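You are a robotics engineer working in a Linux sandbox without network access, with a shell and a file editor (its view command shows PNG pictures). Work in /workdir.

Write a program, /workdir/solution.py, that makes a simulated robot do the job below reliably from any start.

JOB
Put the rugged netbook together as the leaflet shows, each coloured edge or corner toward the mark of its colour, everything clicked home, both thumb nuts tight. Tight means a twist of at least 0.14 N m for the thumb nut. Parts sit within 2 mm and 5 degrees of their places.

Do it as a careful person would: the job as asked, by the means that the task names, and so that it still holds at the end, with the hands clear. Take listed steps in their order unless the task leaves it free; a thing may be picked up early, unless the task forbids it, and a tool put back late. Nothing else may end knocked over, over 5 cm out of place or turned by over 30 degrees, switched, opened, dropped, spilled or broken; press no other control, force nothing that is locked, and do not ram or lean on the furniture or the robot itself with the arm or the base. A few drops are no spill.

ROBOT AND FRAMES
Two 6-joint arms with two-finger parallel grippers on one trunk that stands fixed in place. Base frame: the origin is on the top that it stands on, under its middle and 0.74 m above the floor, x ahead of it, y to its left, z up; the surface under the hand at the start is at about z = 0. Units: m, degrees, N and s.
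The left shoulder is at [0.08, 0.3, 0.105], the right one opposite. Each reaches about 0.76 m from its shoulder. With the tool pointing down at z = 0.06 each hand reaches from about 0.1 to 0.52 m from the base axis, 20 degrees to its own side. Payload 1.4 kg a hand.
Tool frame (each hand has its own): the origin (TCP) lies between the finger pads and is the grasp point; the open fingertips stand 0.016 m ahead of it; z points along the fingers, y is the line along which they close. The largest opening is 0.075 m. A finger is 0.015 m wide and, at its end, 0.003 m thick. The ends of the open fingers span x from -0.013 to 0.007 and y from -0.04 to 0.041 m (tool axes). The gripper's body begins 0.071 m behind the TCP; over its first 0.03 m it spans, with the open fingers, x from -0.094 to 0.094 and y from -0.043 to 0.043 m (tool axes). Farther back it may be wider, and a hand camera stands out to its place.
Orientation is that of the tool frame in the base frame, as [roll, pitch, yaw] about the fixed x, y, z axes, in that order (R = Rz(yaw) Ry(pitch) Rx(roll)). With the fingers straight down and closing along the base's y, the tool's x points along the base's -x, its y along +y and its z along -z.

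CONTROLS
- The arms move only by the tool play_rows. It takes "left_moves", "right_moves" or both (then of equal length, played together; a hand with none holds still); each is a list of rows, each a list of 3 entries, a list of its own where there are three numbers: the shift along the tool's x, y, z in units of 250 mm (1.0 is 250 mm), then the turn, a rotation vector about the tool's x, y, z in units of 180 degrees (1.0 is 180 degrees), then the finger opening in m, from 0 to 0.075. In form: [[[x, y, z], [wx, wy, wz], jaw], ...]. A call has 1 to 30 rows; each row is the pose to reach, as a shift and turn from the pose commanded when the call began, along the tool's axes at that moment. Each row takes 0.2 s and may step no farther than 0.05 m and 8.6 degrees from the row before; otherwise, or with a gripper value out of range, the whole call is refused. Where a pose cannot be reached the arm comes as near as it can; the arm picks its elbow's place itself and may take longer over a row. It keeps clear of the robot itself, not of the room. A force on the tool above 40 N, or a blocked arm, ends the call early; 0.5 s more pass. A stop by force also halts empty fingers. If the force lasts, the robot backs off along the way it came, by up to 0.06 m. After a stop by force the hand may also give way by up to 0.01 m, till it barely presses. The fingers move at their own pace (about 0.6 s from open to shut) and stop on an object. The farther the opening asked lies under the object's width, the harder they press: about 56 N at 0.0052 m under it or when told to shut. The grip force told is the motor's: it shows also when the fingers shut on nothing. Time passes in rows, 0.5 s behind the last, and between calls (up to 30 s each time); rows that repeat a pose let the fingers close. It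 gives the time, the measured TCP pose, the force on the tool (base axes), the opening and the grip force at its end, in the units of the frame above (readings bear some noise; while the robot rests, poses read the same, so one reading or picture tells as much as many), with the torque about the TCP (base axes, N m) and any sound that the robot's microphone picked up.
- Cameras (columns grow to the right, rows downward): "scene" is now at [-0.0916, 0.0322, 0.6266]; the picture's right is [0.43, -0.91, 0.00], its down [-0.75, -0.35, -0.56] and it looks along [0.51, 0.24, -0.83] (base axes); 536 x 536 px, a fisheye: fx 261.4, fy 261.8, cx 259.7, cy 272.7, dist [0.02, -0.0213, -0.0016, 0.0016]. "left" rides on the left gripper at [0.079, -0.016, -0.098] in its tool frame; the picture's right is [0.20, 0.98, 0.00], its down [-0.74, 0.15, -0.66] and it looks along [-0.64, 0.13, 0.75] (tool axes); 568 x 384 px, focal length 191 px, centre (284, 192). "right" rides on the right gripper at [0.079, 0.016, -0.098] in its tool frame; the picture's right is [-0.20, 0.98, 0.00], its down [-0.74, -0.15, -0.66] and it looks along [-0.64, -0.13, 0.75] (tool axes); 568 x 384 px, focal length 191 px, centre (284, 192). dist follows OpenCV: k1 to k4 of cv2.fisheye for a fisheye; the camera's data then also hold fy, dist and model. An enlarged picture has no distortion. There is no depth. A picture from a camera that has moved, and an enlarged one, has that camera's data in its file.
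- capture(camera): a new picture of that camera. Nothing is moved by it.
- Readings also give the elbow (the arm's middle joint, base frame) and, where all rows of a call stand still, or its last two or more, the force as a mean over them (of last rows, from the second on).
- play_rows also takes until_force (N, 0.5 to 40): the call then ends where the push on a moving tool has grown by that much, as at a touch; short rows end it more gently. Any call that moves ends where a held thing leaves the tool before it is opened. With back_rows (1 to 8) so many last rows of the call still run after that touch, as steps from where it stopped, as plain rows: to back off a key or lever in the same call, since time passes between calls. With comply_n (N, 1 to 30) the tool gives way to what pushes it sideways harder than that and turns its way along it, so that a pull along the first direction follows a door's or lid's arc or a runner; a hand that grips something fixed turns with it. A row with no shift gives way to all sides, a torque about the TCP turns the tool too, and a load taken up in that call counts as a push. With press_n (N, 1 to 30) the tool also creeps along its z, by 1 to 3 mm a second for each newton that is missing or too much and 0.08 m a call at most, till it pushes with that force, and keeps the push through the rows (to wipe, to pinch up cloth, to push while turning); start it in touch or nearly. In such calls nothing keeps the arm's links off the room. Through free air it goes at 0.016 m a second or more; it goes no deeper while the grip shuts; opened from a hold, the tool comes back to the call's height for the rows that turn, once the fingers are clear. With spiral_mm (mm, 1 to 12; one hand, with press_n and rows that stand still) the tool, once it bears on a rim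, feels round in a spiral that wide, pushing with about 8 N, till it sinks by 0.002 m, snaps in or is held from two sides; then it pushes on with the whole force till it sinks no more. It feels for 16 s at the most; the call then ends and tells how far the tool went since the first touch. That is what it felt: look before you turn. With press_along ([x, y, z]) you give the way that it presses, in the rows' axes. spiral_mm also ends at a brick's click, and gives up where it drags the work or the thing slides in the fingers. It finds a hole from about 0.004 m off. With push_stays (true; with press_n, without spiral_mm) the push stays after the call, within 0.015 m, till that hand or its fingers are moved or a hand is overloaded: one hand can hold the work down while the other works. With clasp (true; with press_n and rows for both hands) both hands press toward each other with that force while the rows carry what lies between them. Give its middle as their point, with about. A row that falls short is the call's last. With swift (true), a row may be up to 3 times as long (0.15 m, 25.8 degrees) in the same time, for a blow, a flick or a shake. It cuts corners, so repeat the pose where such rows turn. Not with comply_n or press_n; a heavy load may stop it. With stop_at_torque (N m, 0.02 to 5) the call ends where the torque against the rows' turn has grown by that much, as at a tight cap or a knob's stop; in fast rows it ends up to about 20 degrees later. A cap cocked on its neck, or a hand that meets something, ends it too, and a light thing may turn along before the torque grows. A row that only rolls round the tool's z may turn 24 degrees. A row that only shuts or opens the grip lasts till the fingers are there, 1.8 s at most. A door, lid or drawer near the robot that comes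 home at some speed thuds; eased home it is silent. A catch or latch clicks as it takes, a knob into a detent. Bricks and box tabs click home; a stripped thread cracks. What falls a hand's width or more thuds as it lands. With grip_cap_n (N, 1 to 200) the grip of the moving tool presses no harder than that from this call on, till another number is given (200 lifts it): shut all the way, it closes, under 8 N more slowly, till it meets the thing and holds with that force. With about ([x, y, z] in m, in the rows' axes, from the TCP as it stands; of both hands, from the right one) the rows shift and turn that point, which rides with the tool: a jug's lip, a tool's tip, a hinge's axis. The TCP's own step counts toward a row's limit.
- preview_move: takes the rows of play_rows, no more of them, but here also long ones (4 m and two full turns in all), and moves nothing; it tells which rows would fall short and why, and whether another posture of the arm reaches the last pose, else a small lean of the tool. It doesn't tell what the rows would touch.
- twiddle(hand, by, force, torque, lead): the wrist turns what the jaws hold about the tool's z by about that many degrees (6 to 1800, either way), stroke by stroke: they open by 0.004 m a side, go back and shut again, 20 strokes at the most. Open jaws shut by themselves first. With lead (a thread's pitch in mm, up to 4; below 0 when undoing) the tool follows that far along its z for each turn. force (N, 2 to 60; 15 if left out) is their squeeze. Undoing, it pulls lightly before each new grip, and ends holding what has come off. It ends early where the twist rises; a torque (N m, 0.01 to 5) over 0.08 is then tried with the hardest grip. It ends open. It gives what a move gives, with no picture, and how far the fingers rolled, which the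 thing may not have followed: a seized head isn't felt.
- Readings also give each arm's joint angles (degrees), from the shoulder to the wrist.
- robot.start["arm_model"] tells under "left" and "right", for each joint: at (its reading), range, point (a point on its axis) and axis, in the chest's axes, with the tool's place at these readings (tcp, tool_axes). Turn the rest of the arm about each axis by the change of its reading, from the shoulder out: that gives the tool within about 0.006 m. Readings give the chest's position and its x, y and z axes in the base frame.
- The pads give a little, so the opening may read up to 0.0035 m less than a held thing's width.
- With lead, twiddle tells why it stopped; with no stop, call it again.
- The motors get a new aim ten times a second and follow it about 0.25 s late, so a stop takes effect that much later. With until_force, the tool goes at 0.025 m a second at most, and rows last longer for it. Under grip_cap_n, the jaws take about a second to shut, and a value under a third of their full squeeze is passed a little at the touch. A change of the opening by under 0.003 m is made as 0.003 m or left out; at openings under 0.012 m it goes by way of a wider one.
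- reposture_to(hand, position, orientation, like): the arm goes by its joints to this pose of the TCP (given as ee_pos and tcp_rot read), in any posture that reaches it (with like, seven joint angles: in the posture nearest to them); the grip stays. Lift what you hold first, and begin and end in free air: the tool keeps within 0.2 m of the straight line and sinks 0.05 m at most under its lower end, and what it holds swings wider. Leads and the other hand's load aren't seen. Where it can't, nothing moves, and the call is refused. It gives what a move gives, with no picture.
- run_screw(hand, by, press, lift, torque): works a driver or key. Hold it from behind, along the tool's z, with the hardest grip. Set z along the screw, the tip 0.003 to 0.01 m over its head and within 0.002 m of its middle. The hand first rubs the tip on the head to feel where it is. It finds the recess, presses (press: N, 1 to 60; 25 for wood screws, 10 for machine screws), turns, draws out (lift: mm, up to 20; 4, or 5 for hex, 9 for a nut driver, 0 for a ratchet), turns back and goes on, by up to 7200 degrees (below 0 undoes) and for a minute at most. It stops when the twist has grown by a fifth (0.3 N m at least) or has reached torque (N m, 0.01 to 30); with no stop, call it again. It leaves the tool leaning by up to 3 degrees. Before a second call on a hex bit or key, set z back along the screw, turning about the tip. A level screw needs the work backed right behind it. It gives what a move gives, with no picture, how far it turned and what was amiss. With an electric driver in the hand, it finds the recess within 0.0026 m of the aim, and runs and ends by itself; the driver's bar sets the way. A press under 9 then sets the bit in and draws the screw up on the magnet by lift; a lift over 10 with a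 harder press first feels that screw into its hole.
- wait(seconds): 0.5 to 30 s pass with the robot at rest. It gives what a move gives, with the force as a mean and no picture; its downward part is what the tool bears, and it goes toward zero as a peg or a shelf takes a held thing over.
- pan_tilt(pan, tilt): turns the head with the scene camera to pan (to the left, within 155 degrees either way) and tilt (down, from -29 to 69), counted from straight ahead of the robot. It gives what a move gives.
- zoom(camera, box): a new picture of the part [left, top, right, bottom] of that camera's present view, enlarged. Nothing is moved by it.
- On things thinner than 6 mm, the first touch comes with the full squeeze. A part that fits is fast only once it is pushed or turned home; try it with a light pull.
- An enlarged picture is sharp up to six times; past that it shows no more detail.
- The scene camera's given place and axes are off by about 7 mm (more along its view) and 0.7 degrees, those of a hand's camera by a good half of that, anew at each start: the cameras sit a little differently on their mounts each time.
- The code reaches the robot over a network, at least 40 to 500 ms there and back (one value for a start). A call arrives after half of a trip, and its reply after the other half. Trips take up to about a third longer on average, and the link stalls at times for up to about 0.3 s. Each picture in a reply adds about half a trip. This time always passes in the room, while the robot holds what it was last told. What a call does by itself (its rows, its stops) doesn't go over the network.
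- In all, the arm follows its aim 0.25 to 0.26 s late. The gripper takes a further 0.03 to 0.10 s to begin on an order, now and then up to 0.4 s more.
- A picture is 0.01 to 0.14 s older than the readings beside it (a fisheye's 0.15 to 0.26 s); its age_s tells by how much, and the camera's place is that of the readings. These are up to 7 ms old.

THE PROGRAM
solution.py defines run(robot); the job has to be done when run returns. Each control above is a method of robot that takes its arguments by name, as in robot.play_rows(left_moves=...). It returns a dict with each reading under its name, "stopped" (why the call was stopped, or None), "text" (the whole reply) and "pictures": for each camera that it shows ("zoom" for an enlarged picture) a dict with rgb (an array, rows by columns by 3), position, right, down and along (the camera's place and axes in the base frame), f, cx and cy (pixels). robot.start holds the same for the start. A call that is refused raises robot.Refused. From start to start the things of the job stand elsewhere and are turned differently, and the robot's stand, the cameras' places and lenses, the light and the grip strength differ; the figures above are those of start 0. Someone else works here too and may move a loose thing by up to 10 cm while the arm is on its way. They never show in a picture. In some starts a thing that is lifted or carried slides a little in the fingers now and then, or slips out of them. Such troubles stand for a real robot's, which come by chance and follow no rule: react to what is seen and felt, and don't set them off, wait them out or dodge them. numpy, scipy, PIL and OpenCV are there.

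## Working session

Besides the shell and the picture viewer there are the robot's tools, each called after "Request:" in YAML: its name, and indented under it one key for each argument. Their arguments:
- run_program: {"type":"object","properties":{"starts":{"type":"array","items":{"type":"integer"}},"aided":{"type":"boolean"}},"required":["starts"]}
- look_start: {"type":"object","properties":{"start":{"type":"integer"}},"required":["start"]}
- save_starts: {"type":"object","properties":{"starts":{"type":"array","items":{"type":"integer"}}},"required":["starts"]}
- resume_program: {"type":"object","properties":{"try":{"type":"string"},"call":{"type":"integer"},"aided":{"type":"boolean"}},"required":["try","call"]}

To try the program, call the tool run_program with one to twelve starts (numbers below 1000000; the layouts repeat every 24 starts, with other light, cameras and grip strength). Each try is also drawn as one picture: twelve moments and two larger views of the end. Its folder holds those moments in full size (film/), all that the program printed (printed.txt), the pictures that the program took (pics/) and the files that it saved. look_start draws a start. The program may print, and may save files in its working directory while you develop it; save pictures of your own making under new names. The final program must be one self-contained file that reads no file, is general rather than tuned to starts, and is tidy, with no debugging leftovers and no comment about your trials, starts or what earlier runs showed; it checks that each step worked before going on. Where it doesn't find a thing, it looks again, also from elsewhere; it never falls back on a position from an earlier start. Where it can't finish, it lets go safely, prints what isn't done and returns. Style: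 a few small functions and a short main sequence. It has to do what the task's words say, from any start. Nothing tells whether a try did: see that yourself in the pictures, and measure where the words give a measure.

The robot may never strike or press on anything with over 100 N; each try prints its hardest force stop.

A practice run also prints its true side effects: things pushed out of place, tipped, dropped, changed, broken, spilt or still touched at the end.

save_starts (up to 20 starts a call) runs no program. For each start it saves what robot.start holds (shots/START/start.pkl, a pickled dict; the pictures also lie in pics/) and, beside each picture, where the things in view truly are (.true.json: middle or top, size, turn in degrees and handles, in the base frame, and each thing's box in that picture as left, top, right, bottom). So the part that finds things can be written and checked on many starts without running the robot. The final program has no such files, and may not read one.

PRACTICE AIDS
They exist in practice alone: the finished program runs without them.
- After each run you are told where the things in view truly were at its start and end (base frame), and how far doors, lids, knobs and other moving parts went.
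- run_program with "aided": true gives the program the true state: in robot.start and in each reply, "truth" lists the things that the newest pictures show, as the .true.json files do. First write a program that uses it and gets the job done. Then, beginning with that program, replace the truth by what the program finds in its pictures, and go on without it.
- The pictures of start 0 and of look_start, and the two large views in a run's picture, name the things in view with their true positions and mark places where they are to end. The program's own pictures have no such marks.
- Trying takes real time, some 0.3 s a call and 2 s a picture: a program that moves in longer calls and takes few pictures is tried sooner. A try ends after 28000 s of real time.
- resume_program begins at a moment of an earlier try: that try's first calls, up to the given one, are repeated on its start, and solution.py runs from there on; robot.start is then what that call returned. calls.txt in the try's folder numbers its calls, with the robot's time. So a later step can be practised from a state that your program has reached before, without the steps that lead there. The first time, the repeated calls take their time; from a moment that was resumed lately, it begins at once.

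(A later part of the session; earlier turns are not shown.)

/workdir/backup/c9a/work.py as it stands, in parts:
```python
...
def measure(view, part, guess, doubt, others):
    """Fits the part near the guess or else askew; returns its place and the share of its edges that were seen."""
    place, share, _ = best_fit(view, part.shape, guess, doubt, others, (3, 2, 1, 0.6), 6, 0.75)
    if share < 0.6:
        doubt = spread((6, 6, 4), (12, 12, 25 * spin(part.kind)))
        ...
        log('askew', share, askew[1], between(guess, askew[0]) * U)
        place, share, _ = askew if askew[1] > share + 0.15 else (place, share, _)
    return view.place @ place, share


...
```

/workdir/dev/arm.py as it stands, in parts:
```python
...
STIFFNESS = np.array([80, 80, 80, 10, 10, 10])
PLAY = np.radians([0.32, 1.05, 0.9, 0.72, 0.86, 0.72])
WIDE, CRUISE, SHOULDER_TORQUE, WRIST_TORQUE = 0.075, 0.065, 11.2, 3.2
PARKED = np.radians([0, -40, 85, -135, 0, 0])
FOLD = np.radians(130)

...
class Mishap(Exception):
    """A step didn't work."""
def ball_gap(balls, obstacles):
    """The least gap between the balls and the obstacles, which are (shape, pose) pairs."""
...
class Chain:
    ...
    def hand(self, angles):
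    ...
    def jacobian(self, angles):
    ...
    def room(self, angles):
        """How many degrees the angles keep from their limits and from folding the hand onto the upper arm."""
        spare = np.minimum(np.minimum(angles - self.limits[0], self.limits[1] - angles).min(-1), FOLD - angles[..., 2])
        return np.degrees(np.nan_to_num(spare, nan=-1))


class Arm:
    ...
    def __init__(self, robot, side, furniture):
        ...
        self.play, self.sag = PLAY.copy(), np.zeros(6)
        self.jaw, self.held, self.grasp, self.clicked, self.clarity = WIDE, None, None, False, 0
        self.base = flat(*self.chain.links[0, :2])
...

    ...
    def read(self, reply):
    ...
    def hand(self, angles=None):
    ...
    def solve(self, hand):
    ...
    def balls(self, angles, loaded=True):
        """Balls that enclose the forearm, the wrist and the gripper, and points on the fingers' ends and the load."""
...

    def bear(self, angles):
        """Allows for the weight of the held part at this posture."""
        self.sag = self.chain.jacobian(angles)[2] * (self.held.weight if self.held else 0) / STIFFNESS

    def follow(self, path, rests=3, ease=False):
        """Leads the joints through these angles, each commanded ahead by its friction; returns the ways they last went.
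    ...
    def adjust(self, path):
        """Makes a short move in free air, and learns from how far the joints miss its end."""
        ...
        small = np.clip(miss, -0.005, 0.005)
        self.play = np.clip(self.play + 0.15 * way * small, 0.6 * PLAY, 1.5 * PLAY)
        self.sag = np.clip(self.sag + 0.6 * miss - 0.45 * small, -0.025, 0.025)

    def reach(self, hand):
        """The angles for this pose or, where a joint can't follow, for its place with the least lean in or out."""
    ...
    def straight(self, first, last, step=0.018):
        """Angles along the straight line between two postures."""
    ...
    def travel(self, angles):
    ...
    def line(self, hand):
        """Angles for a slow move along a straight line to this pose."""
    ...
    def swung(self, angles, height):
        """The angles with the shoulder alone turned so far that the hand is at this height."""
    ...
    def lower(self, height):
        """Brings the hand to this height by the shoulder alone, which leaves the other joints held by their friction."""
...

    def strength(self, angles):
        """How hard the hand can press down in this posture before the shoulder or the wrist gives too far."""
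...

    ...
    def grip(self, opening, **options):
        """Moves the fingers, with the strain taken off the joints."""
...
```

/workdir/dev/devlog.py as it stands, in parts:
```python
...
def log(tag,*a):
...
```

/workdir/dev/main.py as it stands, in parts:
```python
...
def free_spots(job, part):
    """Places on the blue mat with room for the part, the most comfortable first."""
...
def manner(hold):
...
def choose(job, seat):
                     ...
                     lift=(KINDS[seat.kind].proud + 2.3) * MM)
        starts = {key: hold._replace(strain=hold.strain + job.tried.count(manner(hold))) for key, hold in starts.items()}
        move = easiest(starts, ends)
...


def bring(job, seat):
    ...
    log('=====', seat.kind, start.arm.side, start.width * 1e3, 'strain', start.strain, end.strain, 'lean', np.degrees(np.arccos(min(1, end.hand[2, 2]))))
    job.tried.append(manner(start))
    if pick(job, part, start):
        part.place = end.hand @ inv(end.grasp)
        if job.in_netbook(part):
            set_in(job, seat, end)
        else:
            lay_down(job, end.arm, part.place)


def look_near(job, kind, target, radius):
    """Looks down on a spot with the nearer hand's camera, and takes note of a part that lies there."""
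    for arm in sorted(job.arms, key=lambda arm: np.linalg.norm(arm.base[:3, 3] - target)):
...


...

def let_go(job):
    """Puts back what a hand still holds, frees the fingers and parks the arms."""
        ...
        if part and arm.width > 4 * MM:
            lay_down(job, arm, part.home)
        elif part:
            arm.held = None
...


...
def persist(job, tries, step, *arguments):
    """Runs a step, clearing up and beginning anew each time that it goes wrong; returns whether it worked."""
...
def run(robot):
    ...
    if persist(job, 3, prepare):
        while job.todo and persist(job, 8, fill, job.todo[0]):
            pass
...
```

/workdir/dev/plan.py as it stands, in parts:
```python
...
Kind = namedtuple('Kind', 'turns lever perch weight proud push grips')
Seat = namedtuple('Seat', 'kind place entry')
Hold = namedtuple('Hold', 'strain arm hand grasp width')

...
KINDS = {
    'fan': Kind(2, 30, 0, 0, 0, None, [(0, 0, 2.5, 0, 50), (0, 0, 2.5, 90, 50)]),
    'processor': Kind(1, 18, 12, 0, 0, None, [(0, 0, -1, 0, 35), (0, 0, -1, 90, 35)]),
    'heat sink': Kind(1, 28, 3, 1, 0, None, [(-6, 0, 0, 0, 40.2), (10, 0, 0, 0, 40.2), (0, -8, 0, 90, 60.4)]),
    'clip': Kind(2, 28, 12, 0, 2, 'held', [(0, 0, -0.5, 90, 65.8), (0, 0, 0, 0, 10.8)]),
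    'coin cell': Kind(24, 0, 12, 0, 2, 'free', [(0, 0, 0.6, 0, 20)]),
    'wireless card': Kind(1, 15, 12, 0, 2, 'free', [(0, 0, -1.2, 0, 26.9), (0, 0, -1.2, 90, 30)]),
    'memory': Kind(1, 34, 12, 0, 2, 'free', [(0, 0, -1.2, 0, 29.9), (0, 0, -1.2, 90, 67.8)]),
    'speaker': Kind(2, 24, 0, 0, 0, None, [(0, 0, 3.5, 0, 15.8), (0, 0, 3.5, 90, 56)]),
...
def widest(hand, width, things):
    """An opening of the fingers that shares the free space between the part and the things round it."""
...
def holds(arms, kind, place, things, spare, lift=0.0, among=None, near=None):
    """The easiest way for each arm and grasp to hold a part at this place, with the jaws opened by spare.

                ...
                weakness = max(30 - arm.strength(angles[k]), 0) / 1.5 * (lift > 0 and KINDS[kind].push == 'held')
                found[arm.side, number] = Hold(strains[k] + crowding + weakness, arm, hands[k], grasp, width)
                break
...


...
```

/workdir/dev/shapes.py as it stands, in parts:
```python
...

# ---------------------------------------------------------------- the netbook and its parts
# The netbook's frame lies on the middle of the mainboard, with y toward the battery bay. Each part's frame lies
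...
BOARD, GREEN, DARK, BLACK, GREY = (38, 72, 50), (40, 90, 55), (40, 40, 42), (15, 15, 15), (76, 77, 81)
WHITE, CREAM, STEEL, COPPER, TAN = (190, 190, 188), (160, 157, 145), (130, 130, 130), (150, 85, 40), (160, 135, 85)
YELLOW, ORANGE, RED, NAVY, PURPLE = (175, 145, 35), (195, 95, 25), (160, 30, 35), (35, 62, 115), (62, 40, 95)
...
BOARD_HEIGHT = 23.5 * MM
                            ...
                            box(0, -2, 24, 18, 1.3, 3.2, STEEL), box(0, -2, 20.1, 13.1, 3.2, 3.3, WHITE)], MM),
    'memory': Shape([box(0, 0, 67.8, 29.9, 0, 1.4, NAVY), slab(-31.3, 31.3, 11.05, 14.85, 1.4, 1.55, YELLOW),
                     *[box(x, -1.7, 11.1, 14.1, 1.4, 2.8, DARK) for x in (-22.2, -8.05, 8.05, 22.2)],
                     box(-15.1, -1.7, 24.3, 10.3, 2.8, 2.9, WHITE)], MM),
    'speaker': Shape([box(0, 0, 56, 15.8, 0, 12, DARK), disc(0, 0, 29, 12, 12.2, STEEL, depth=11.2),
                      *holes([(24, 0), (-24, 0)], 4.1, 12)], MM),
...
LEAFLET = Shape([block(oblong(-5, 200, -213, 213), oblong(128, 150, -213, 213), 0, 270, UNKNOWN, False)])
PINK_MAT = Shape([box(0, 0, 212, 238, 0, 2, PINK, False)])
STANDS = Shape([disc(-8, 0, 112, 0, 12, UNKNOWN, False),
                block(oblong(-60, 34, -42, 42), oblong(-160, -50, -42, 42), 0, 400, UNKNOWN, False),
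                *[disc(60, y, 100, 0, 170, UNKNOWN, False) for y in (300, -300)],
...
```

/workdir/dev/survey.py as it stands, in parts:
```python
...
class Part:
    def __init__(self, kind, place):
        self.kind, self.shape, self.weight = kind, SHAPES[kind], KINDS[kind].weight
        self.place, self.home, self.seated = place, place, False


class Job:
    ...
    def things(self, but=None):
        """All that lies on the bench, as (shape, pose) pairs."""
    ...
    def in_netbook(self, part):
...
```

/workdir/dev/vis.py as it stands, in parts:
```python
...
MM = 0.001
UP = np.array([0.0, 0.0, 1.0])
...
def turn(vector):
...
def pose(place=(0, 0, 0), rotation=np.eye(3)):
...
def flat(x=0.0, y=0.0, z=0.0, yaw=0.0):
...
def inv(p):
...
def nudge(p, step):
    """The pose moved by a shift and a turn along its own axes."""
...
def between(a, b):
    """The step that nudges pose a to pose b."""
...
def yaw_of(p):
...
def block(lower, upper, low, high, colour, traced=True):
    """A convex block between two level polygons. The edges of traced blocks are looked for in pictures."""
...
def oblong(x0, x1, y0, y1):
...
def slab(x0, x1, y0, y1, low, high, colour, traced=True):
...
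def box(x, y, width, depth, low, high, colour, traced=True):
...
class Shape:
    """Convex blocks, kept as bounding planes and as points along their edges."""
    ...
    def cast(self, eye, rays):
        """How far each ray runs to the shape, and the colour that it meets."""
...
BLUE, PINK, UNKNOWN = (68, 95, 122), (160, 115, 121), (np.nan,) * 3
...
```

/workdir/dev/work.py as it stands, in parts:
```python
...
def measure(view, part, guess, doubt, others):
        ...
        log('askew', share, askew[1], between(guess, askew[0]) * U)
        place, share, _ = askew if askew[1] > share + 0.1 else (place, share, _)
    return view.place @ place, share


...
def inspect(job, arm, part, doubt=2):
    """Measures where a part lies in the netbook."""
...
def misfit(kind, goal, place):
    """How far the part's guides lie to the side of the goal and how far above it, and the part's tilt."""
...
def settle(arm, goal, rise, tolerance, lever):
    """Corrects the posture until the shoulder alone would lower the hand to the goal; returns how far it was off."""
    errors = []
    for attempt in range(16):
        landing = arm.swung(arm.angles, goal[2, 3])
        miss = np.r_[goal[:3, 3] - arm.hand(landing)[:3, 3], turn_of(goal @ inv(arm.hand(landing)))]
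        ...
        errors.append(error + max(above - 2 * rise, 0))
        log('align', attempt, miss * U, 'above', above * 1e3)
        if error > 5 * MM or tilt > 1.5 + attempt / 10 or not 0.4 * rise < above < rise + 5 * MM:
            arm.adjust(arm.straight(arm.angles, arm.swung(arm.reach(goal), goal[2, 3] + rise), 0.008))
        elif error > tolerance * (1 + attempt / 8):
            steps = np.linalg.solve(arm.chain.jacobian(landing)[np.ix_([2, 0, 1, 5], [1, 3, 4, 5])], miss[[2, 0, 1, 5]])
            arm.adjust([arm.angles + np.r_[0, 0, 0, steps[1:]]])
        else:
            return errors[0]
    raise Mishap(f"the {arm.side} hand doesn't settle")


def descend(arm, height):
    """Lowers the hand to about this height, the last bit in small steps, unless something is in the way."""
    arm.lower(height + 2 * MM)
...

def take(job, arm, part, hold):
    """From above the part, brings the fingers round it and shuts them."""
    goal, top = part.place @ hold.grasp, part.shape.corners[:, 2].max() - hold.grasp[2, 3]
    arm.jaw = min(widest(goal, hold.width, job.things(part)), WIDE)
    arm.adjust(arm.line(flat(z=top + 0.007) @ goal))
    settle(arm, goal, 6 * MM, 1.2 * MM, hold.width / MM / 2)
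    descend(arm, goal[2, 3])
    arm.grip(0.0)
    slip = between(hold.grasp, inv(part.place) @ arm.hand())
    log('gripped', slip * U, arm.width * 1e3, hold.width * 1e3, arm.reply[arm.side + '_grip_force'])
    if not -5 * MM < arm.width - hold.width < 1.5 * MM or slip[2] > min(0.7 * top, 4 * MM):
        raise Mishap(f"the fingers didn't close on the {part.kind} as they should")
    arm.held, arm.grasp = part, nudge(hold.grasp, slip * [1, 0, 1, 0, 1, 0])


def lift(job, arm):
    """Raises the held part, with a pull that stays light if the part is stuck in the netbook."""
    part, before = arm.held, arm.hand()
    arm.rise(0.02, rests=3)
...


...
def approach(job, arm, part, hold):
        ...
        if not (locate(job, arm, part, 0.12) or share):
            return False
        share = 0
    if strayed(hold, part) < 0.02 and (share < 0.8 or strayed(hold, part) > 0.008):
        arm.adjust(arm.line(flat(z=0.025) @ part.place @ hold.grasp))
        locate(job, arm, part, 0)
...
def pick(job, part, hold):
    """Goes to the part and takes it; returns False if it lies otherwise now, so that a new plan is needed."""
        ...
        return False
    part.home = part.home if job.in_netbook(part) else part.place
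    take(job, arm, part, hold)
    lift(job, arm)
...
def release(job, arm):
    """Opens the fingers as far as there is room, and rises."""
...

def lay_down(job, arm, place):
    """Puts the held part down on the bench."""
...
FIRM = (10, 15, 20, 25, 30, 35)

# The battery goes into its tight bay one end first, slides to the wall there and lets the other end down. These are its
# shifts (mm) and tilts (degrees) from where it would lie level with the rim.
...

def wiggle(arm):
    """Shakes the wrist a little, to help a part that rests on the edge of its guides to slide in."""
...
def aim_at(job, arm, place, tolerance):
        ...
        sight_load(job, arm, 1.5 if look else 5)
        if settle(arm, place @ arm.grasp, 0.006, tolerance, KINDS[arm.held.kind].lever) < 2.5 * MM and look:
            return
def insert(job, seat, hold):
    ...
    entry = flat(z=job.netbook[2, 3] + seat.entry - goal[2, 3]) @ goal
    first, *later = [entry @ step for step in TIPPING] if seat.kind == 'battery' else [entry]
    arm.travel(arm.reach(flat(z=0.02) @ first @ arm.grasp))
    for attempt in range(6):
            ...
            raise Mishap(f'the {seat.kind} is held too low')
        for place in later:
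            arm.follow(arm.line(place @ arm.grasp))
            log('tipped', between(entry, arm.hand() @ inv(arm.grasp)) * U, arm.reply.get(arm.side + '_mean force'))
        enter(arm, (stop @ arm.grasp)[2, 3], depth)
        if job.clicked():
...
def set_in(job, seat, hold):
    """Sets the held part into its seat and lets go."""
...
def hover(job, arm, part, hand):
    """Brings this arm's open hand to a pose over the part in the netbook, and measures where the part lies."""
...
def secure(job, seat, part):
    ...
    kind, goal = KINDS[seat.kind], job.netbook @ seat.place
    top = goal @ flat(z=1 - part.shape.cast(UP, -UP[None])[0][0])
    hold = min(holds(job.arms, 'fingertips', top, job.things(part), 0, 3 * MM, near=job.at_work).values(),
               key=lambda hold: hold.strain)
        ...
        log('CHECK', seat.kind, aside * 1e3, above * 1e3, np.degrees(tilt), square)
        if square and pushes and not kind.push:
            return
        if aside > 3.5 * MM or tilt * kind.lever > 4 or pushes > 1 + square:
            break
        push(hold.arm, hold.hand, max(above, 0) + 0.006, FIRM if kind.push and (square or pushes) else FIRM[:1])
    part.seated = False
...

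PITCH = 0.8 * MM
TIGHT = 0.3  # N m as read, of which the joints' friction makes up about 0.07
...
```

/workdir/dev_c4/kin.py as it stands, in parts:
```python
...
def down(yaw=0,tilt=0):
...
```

View /workdir/tmp/m0.png

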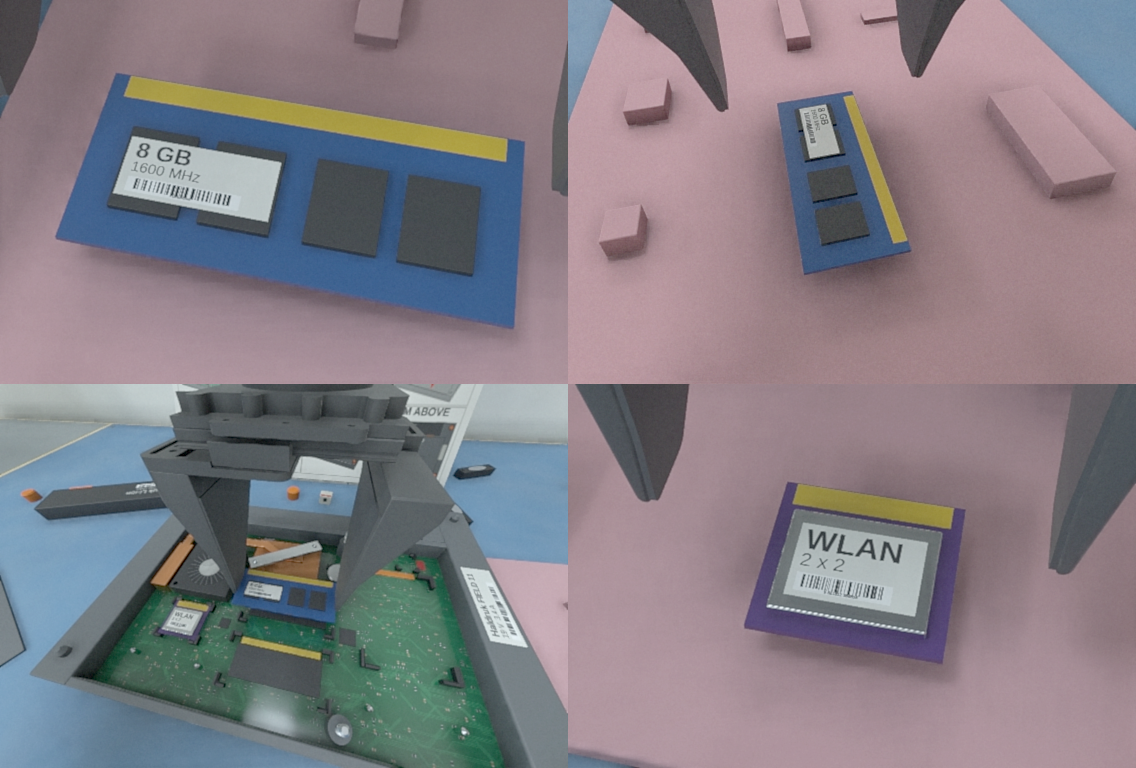

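```bash
cd /workdir && cat > dev/ed.py <<'EOF'
def sub(path, old, new):
    path='/workdir/dev/'+path; s=open(path).read()
    assert s.count(old)==1,(path,old[:70],s.count(old))
    open(path,'w').write(s.replace(old,new))
def span(path, first, nxt, new):
    path='/workdir/dev/'+path; s=open(path).read(); a=s.index(first); b=s.index(nxt,a+1) if nxt else len(s)
    open(path,'w').write(s[:a]+new+s[b:])
EOF
cd dev && python - <<'EOF'
from ed import *
# shapes
span('shapes.py',"    'memory': Shape(","    'speaker'","""    'memory': Shape([box(0, 0, 67.8, 29.9, 1.1, 2.5, NAVY), slab(-31.3, 31.3, 11.05, 14.85, 2.5, 2.65, YELLOW),
                     *[box(x, -1.7, 11.1, 14.1, 2.5, 3.9, DARK) for x in (-22.2, -8.05, 8.05, 22.2)],
                     box(-15.1, -1.7, 24.3, 10.3, 3.9, 4, WHITE)], MM),
""")
sub('shapes.py',"box(0, 0, 212, 238, 0, 2, PINK, False)","box(0, 0, 212, 238, 0, 4, PINK, False)")
sub('shapes.py',"block(oblong(-60, 34, -42, 42), oblong(-160, -50, -42, 42), 0, 400","block(oblong(-60, 50, -56, 56), oblong(-160, -34, -56, 56), 0, 400")
sub('plan.py',"'memory': Kind(1, 34, 12, 0, 2, 'free', [(0, 0, -1.2, 0, 29.9), (0, 0, -1.2, 90, 67.8)])","'memory': Kind(1, 34, 12, 0, 1.2, 'free', [(0, 0, -0.2, 0, 29.9), (0, 0, -0.2, 90, 67.8)])")
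sub('plan.py',"'coin cell': Kind(24, 0, 12, 0, 2, 'free'","'coin cell': Kind(24, 0, 12, 0, 1.5, 'free'")
sub('plan.py',"Hold = namedtuple('Hold', 'strain arm hand grasp width')","Hold = namedtuple('Hold', 'strain arm number hand grasp width')")
sub('plan.py',"Hold(strains[k] + crowding + weakness, arm, hands[k], grasp, width)","Hold(strains[k] + crowding + weakness, arm, number, hands[k], grasp, width)")
# arm
sub('arm.py',"FOLD = np.radians(130)","STRETCH, FOLD = np.radians([18, 130])")
sub('arm.py','''        """How many degrees the angles keep from their limits and from folding the hand onto the upper arm."""
        spare = np.minimum(np.minimum(angles - self.limits[0], self.limits[1] - angles).min(-1), FOLD - angles[..., 2])
        return np.degrees(np.nan_to_num(spare, nan=-1))
''','''        """How many degrees the angles keep from their limits, from a straight elbow and from a folded one."""
        elbow = angles[..., 2:3]
        spare = np.concatenate([angles - self.limits[0], self.limits[1] - angles, elbow - STRETCH, FOLD - elbow], -1)
        return np.degrees(np.nan_to_num(spare.min(-1), nan=-1))
''')
sub('arm.py','''    def bear(self, angles):
        """Allows for the weight of the held part at this posture."""
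        self.sag = self.chain.jacobian(angles)[2] * (self.held.weight if self.held else 0) / STIFFNESS
''','''    def bear(self, angles, push=0):
        """Allows for the weight of the held part at this posture, and for a push that the hand is to give."""
        self.sag = (UP * (self.held.weight if self.held else 0) + push) @ self.chain.jacobian(angles)[:3] / STIFFNESS
''')
sub('arm.py',"self.play = np.clip(self.play + 0.15 * way * small, 0.6 * PLAY, 1.5 * PLAY)","self.play = np.clip(self.play + 0.15 * way * small + 0.02 * (PLAY - self.play), 0.6 * PLAY, 1.4 * PLAY)")
sub('arm.py','''    def strength(self''','''    def trim(self, height):
        """Corrects the hand's height by elbow and wrist, as the shoulder moves in jumps when the arm is far out."""
        miss = np.inf
        for _ in range(4):
            last, miss = miss, height - self.hand()[2, 3]
            if abs(miss) < 0.8 * MM or miss < -2 * MM and last - miss > -0.5 * MM and last < 0:
                return
            steps = np.linalg.lstsq(self.chain.jacobian(self.angles)[:3, 2:4], UP * max(miss, -3 * MM), rcond=None)[0]
            self.follow([self.angles + np.r_[0, 0, steps, 0, 0]], ease=True)
            log('trim', miss * 1e3, (height - self.hand()[2, 3]) * 1e3)

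    def strength(self''')
sub('arm.py',"self.jaw, self.held, self.grasp, self.clicked, self.clarity = WIDE, None, None, False, 0","self.jaw, self.clicked, self.clarity = WIDE, False, 0\n        self.held = self.hold = self.grasp = None")
# survey
sub('survey.py',"        self.place, self.home, self.seated = place, place, False","        self.place, self.seated = place, False")
# work
sub('work.py',"askew if askew[1] > share + 0.1 else","askew if askew[1] > share + 0.15 else")
sub('work.py','''        log('align', attempt, miss * U, 'above', above * 1e3)
        if error > 5 * MM or tilt > 1.5 + attempt / 10 or not 0.4 * rise < above < rise + 5 * MM:
            arm.adjust(arm.straight(arm.angles, arm.swung(arm.reach(goal), goal[2, 3] + rise), 0.008))
        elif error > tolerance * (1 + attempt / 8):
            steps = np.linalg.solve(arm.chain.jacobian(landing)[np.ix_([2, 0, 1, 5], [1, 3, 4, 5])], miss[[2, 0, 1, 5]])
            arm.adjust([arm.angles + np.r_[0, 0, 0, steps[1:]]])
        else:
            return errors[0]
''','''        log('align', attempt, miss * U, 'above', above * 1e3)
        posed = tilt < 1.5 + attempt / 10 and -4 * MM < above - rise < 5 * MM
        if posed and error < tolerance * (1 + attempt / 8):
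            return errors[0]
        if attempt % 5 == 4 and min(errors[-3:]) > 1.5 * MM:  # it may be caught on something
            rise += 4 * MM
            arm.rise(rise - above + 4 * MM, rests=3)
        elif posed and error < 5 * MM:
            steps = np.linalg.solve(arm.chain.jacobian(landing)[np.ix_([2, 0, 1, 5], [1, 3, 4, 5])], miss[[2, 0, 1, 5]])
            arm.adjust([arm.angles + np.r_[0, 0, 0, steps[1:]]])
        else:
            arm.adjust(arm.straight(arm.angles, arm.swung(arm.reach(goal), goal[2, 3] + rise), 0.008))
''')
sub('work.py',"for attempt in range(16):\n        landing","for attempt in range(20):\n        landing")
span('work.py','def take(job','def lift(job','''def take(job, arm, part, hold):
    """From above the part, brings the fingers round it and shuts them."""
    goal, top = part.place @ hold.grasp, part.shape.corners[:, 2].max() - hold.grasp[2, 3]
    rise = max(top + 5 * MM, 8 * MM, BOARD_HEIGHT * job.in_netbook(part) + 0.018 - goal[2, 3])
    arm.jaw = min(widest(goal, hold.width, job.things(part)), WIDE)
    arm.adjust(arm.line(flat(z=rise + 2 * MM) @ goal))
    settle(arm, goal, rise, 1.2 * MM, hold.width / MM / 2)
    arm.lower(goal[2, 3] + MM)
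    arm.trim(goal[2, 3])
    arm.grip(0.0)
    slip = between(hold.grasp, inv(part.place) @ arm.hand())
    log('gripped', slip * U, arm.width * 1e3, hold.width * 1e3, arm.reply[arm.side + '_grip_force'])
    if not -5 * MM < arm.width - hold.width < 1.5 * MM or slip[2] > min(0.7 * top, 4 * MM):
        raise Mishap(f"the fingers didn't close on the {part.kind} as they should")
    arm.held, arm.hold, arm.grasp = part, hold._replace(hand=arm.hand()), nudge(hold.grasp, slip * [1, 0, 1, 0, 1, 0])


''')
sub('work.py',"    part.home = part.home if job.in_netbook(part) else part.place\n","")
sub('work.py','''            return False
        share = 0
''','''            return False
        share, job.loose = 0, [other for other in job.loose if other is part or other.kind != part.kind
                               or np.linalg.norm(between(other.place, part.place)[:2]) > 0.015]
''')
span('work.py','def lay_down(job','# -----------','''def lay_down(job, arm, hand):
    """Puts the held part down on the bench, with the hand in this pose."""
    part, arm.drift = arm.held, np.eye(4)
    arm.travel(arm.reach(flat(z=0.014) @ hand))
    with suppress(Mishap):
        settle(arm, hand, 0.01, 1.5 * MM, 0)
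    descend(arm, hand[2, 3] - 0.004)
    log('laid', between(hand, arm.hand()) * U)
    release(job, arm)
    part.place = flat(*part.place[:2, 3], (hand @ inv(arm.hold.grasp))[2, 3], yaw_of(part.place))


''')
span('work.py',"# The battery goes","def wiggle",'''# The battery goes into its tight bay one end first, bears on the wall there and lets the other end down. These are its
# shifts (mm) and tilts (degrees) from where it would lie level with the rim, each with the push that it is given (N).
TIPPING = [(pose(np.array(shift) * MM, turn([0, np.radians(tilt), 0])), np.array(push)) for *shift, tilt, push in [
    (-5, 2.5, 7, 4, (0, 0, 0)), (-5, 2.5, -2, 4, (0, 0, 0)), (1, 2.5, -2, 3.5, (2, 0, 0)), (1, 2.5, -5, 1.5, (3, 0, 0)),
    (1, 2.5, -9, 0, (3, 0, 0)), (0, 0, -10, 0, (0, -1.5, 0))]]


''')
sub('work.py',"    first, *later = [entry @ step for step in TIPPING] if seat.kind == 'battery' else [entry]\n","    (first, _), *later = [(entry @ step, push) for step, push in TIPPING] if seat.kind == 'battery' else [(entry, 0)]\n")
sub('work.py','''        for place in later:
            arm.follow(arm.line(place @ arm.grasp))
            log('tipped', between(entry, arm.hand() @ inv(arm.grasp)) * U, arm.reply.get(arm.side + '_mean force'))
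''','''        for place, push in later:
            arm.bear(arm.angles, goal[:3, :3] @ push)
            arm.follow(arm.line(place @ arm.grasp))
            log('tipped', between(entry, arm.hand() @ inv(arm.grasp)) * U, arm.reply.get(arm.side + '_mean force'))
            arm.bear(arm.angles)
''')
sub('work.py',"settle(arm, place @ arm.grasp, 0.006, tolerance","settle(arm, place @ arm.grasp, 0.008, tolerance")
sub('work.py',"        if square and pushes and not kind.push:\n","        if square and not kind.push and (pushes or above < MM):\n")
sub('work.py',"tilt * kind.lever > 4 or pushes > 1 + square","tilt * kind.lever > 4 + kind.proud or pushes > 1 + square")
sub('work.py',"max(above, 0) + 0.006, FIRM if","max(above, 0) + 0.008, FIRM if")
sub('work.py',"    top = goal @ flat(z=1 - part.shape.cast(UP, -UP[None])[0][0])\n","    top = goal @ flat(z=1 - part.shape.cast(UP, np.array([[0, 0, -1], [5 * MM, 0, -1]]))[0].min())\n")
span('work.py','PITCH = 0.8',None,'''TIGHT = 0.28  # N m as read, of which the joints' friction makes up about 0.07


def stroke_for(job, place):
    """The arm that can turn a nut at this place the farthest, and the hand's poses for that clockwise stroke."""
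    hands, runs = np.array([place @ flat(z=2 * MM, yaw=-yaw) for yaw in range(0, 720, 7)]), []
    for arm in job.arms:
        angles = arm.solve(hands)
        clear = np.minimum(arm.chain.room(angles), arm.chain.room(arm.solve(flat(z=0.015) @ hands))) > 4
        clear[clear] = [ball_gap(arm.balls(posture), job.furniture) > 5 * MM for posture in angles[clear]]
        runs += [(arm, hands[first:last]) for first, last in np.flatnonzero(np.diff(np.r_[0, clear, 0])).reshape(-1, 2)]
    return max(runs, key=lambda run: len(run[1]))


def turn_nut(arm, hands, squeeze):
    """Gives a nut one stroke, piece by piece; returns whether the wrist felt it tight.

    The fingers slide on a tight nut, so their squeeze limits the twist.
    """
    postures = arm.solve(hands)
    now = np.abs(postures[:, 5] - arm.angles[5]).argmin()
    arm.follow([*arm.solve(flat(z=2 * MM) @ hands[now::-1]), postures[0]], ease=True)
    arm.trim(hands[0, 2, 3])
    arm.grip(0.0, grip_cap_n=squeeze, rests=4)
    if not 0.016 < arm.width < 0.022:
        raise Mishap("the fingers didn't close on the nut")
    for piece in np.array_split(postures[1:], len(hands) // 7 + 1):
        arm.follow(piece, rests=1)
        twist = arm.reply[arm.side + '_torque'][2]
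        log('TW', twist, arm.width * 1e3, arm.reply[arm.side + '_grip_force'], (arm.hand() - hands[0])[2, 3] * 1e3)
        if twist > TIGHT:
            break
    arm.grip(0.04, grip_cap_n=200)
    return twist > TIGHT


def tighten(job, seat, part):
    """Turns the nut down until it is felt to be tight in two strokes running, and is seen to be down."""
    goal, tight = job.netbook @ seat.place, False
    arm, hands = stroke_for(job, goal)
    log('STROKE', arm.side, 7 * (len(hands) - 1))
    hover(job, arm, part, flat(z=0.022) @ hands[0])
    for squeeze in (36, 36, 42, 48, 56):
        aside, height, _ = misfit('nut', goal, part.place)
        log('NUT', tight, aside * 1e3, height * 1e3)
        if tight and height < 2 * MM:
            return
        if aside > 3 * MM:
            part.seated = False
            raise Mishap("the nut isn't on its stud")
        arm.jaw = 0.04
        tight = any(turn_nut(arm, hands, squeeze) and turn_nut(arm, hands, squeeze) for _ in range(230 // len(hands)))
        part.place = goal @ flat(z=0 if tight else max(height - 3.5 * MM, 0))
        arm.rise(0.02, rests=3)
        inspect(job, arm, part, 4)
    raise Mishap("the nut doesn't get tight")
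''')
# main
sub('main.py',"hold.strain + job.tried.count(manner(hold))","hold.strain + 2 * job.tried.count(manner(hold))")
span('main.py',"    job.tried.append(manner(start))","def look_near",'''    job.tried.append(manner(start))
    part.seated = np.linalg.norm(between(job.netbook @ seat.place, part.place)[:2]) < 4 * MM  # unless it can be taken
    if pick(job, part, start):
        part.place, part.seated = end.hand @ inv(end.grasp), False
        if job.in_netbook(part):
            set_in(job, seat, end)
        else:
            lay_down(job, end.arm, part.place @ end.arm.grasp)


''')
sub('main.py','''def let_go(job):''','''def put_back(job, arm):
    """Lays the held part on its pedestal if it came from one, else on a free spot within easy reach."""
    part, hold = arm.held, arm.hold
    perched = 8 * MM < (hold.hand @ inv(hold.grasp))[2, 3] < 0.02 and KINDS[part.kind].perch > 8
    arm.drift = np.eye(4)
    ends = [end for spot in ([] if perched else free_spots(job, part)[:200])
            for end in holds([arm], part.kind, spot, job.things(part), 8 * MM, among={(arm.side, hold.number)}).values()]
    end = min(ends, key=lambda end: round(end.strain), default=None)
    lay_down(job, arm, end.hand @ inv(end.grasp) @ arm.grasp if end else hold.hand)


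def let_go(job):''')
sub('main.py',"            lay_down(job, arm, part.home)\n","            put_back(job, arm)\n")
sub('main.py',"persist(job, 8, fill","persist(job, 10, fill")
EOF
python -c "import main"; grep -n "home" *.py | grep -v "^exp\|^an\|^t_\|_old" | head
```

```text
gather1.py:25:        home=A.cp.copy(),A.cR.copy()
gather1.py:36:        A.joint(*home)
plan.py:11:# out (mm); its weight (N); how far above its seat it comes to rest (mm); whether it is pushed home while held or when
```

```bash
cd /workdir && ls dev && wc -l dev/{vis,shapes,arm,plan,survey,work,main}.py
```

```text
__pycache__
an008.py
an009a.py
an009b.py
an009c.py
an010.py
an010b.py
an012.py
an012b.py
an015.py
an016.py
an021.py
an021b.py
an021c.py
an022.py
an024.py
an_bias.py
an_k.py
arm.py
bot0.py
calib.py
devlog.py
dt.sh
ed.py
exp1.py
exp2.py
exp3.py
exp4.py
exp5.py
exp6.py
exp7.py
exp8.py
exp9.py
fing0.py
fing1.py
fing2.py
fing3.py
fit_chassis.py
fit_chassis2.py
fit_chassis3.py
fit_chassis4.py
fit_cover.py
fit_parts.py
fit_parts2.py
fit_parts3.py
gather1.py
kin.py
lg.sh
main.py
mont.py
moved.py
off.py
plan.py
raw.py
sfm.py
shapes.py
shapes_old.py
sm.sh
stitch.py
survey.py
t_bat.py
t_chain.py
t_choose.py
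t_clip.py
t_coin.py
t_col.py
t_fan.py
t_fing.py
t_inlet.py
t_mat.py
t_meas.py
t_mem.py
t_mos.py
t_net.py
t_ov.py
t_plan.py
t_reg.py
t_rum.py
t_sink.py
t_survey.py
t_sw.py
t_top.py
t_trav.py
texts.txt
tools.py
truth.py
vis.py
whole.py
work.py
work_old.py
  371 dev/vis.py
  104 dev/shapes.py
  327 dev/arm.py
  105 dev/plan.py
  271 dev/survey.py
  442 dev/work.py
  191 dev/main.py
 1811 total
```

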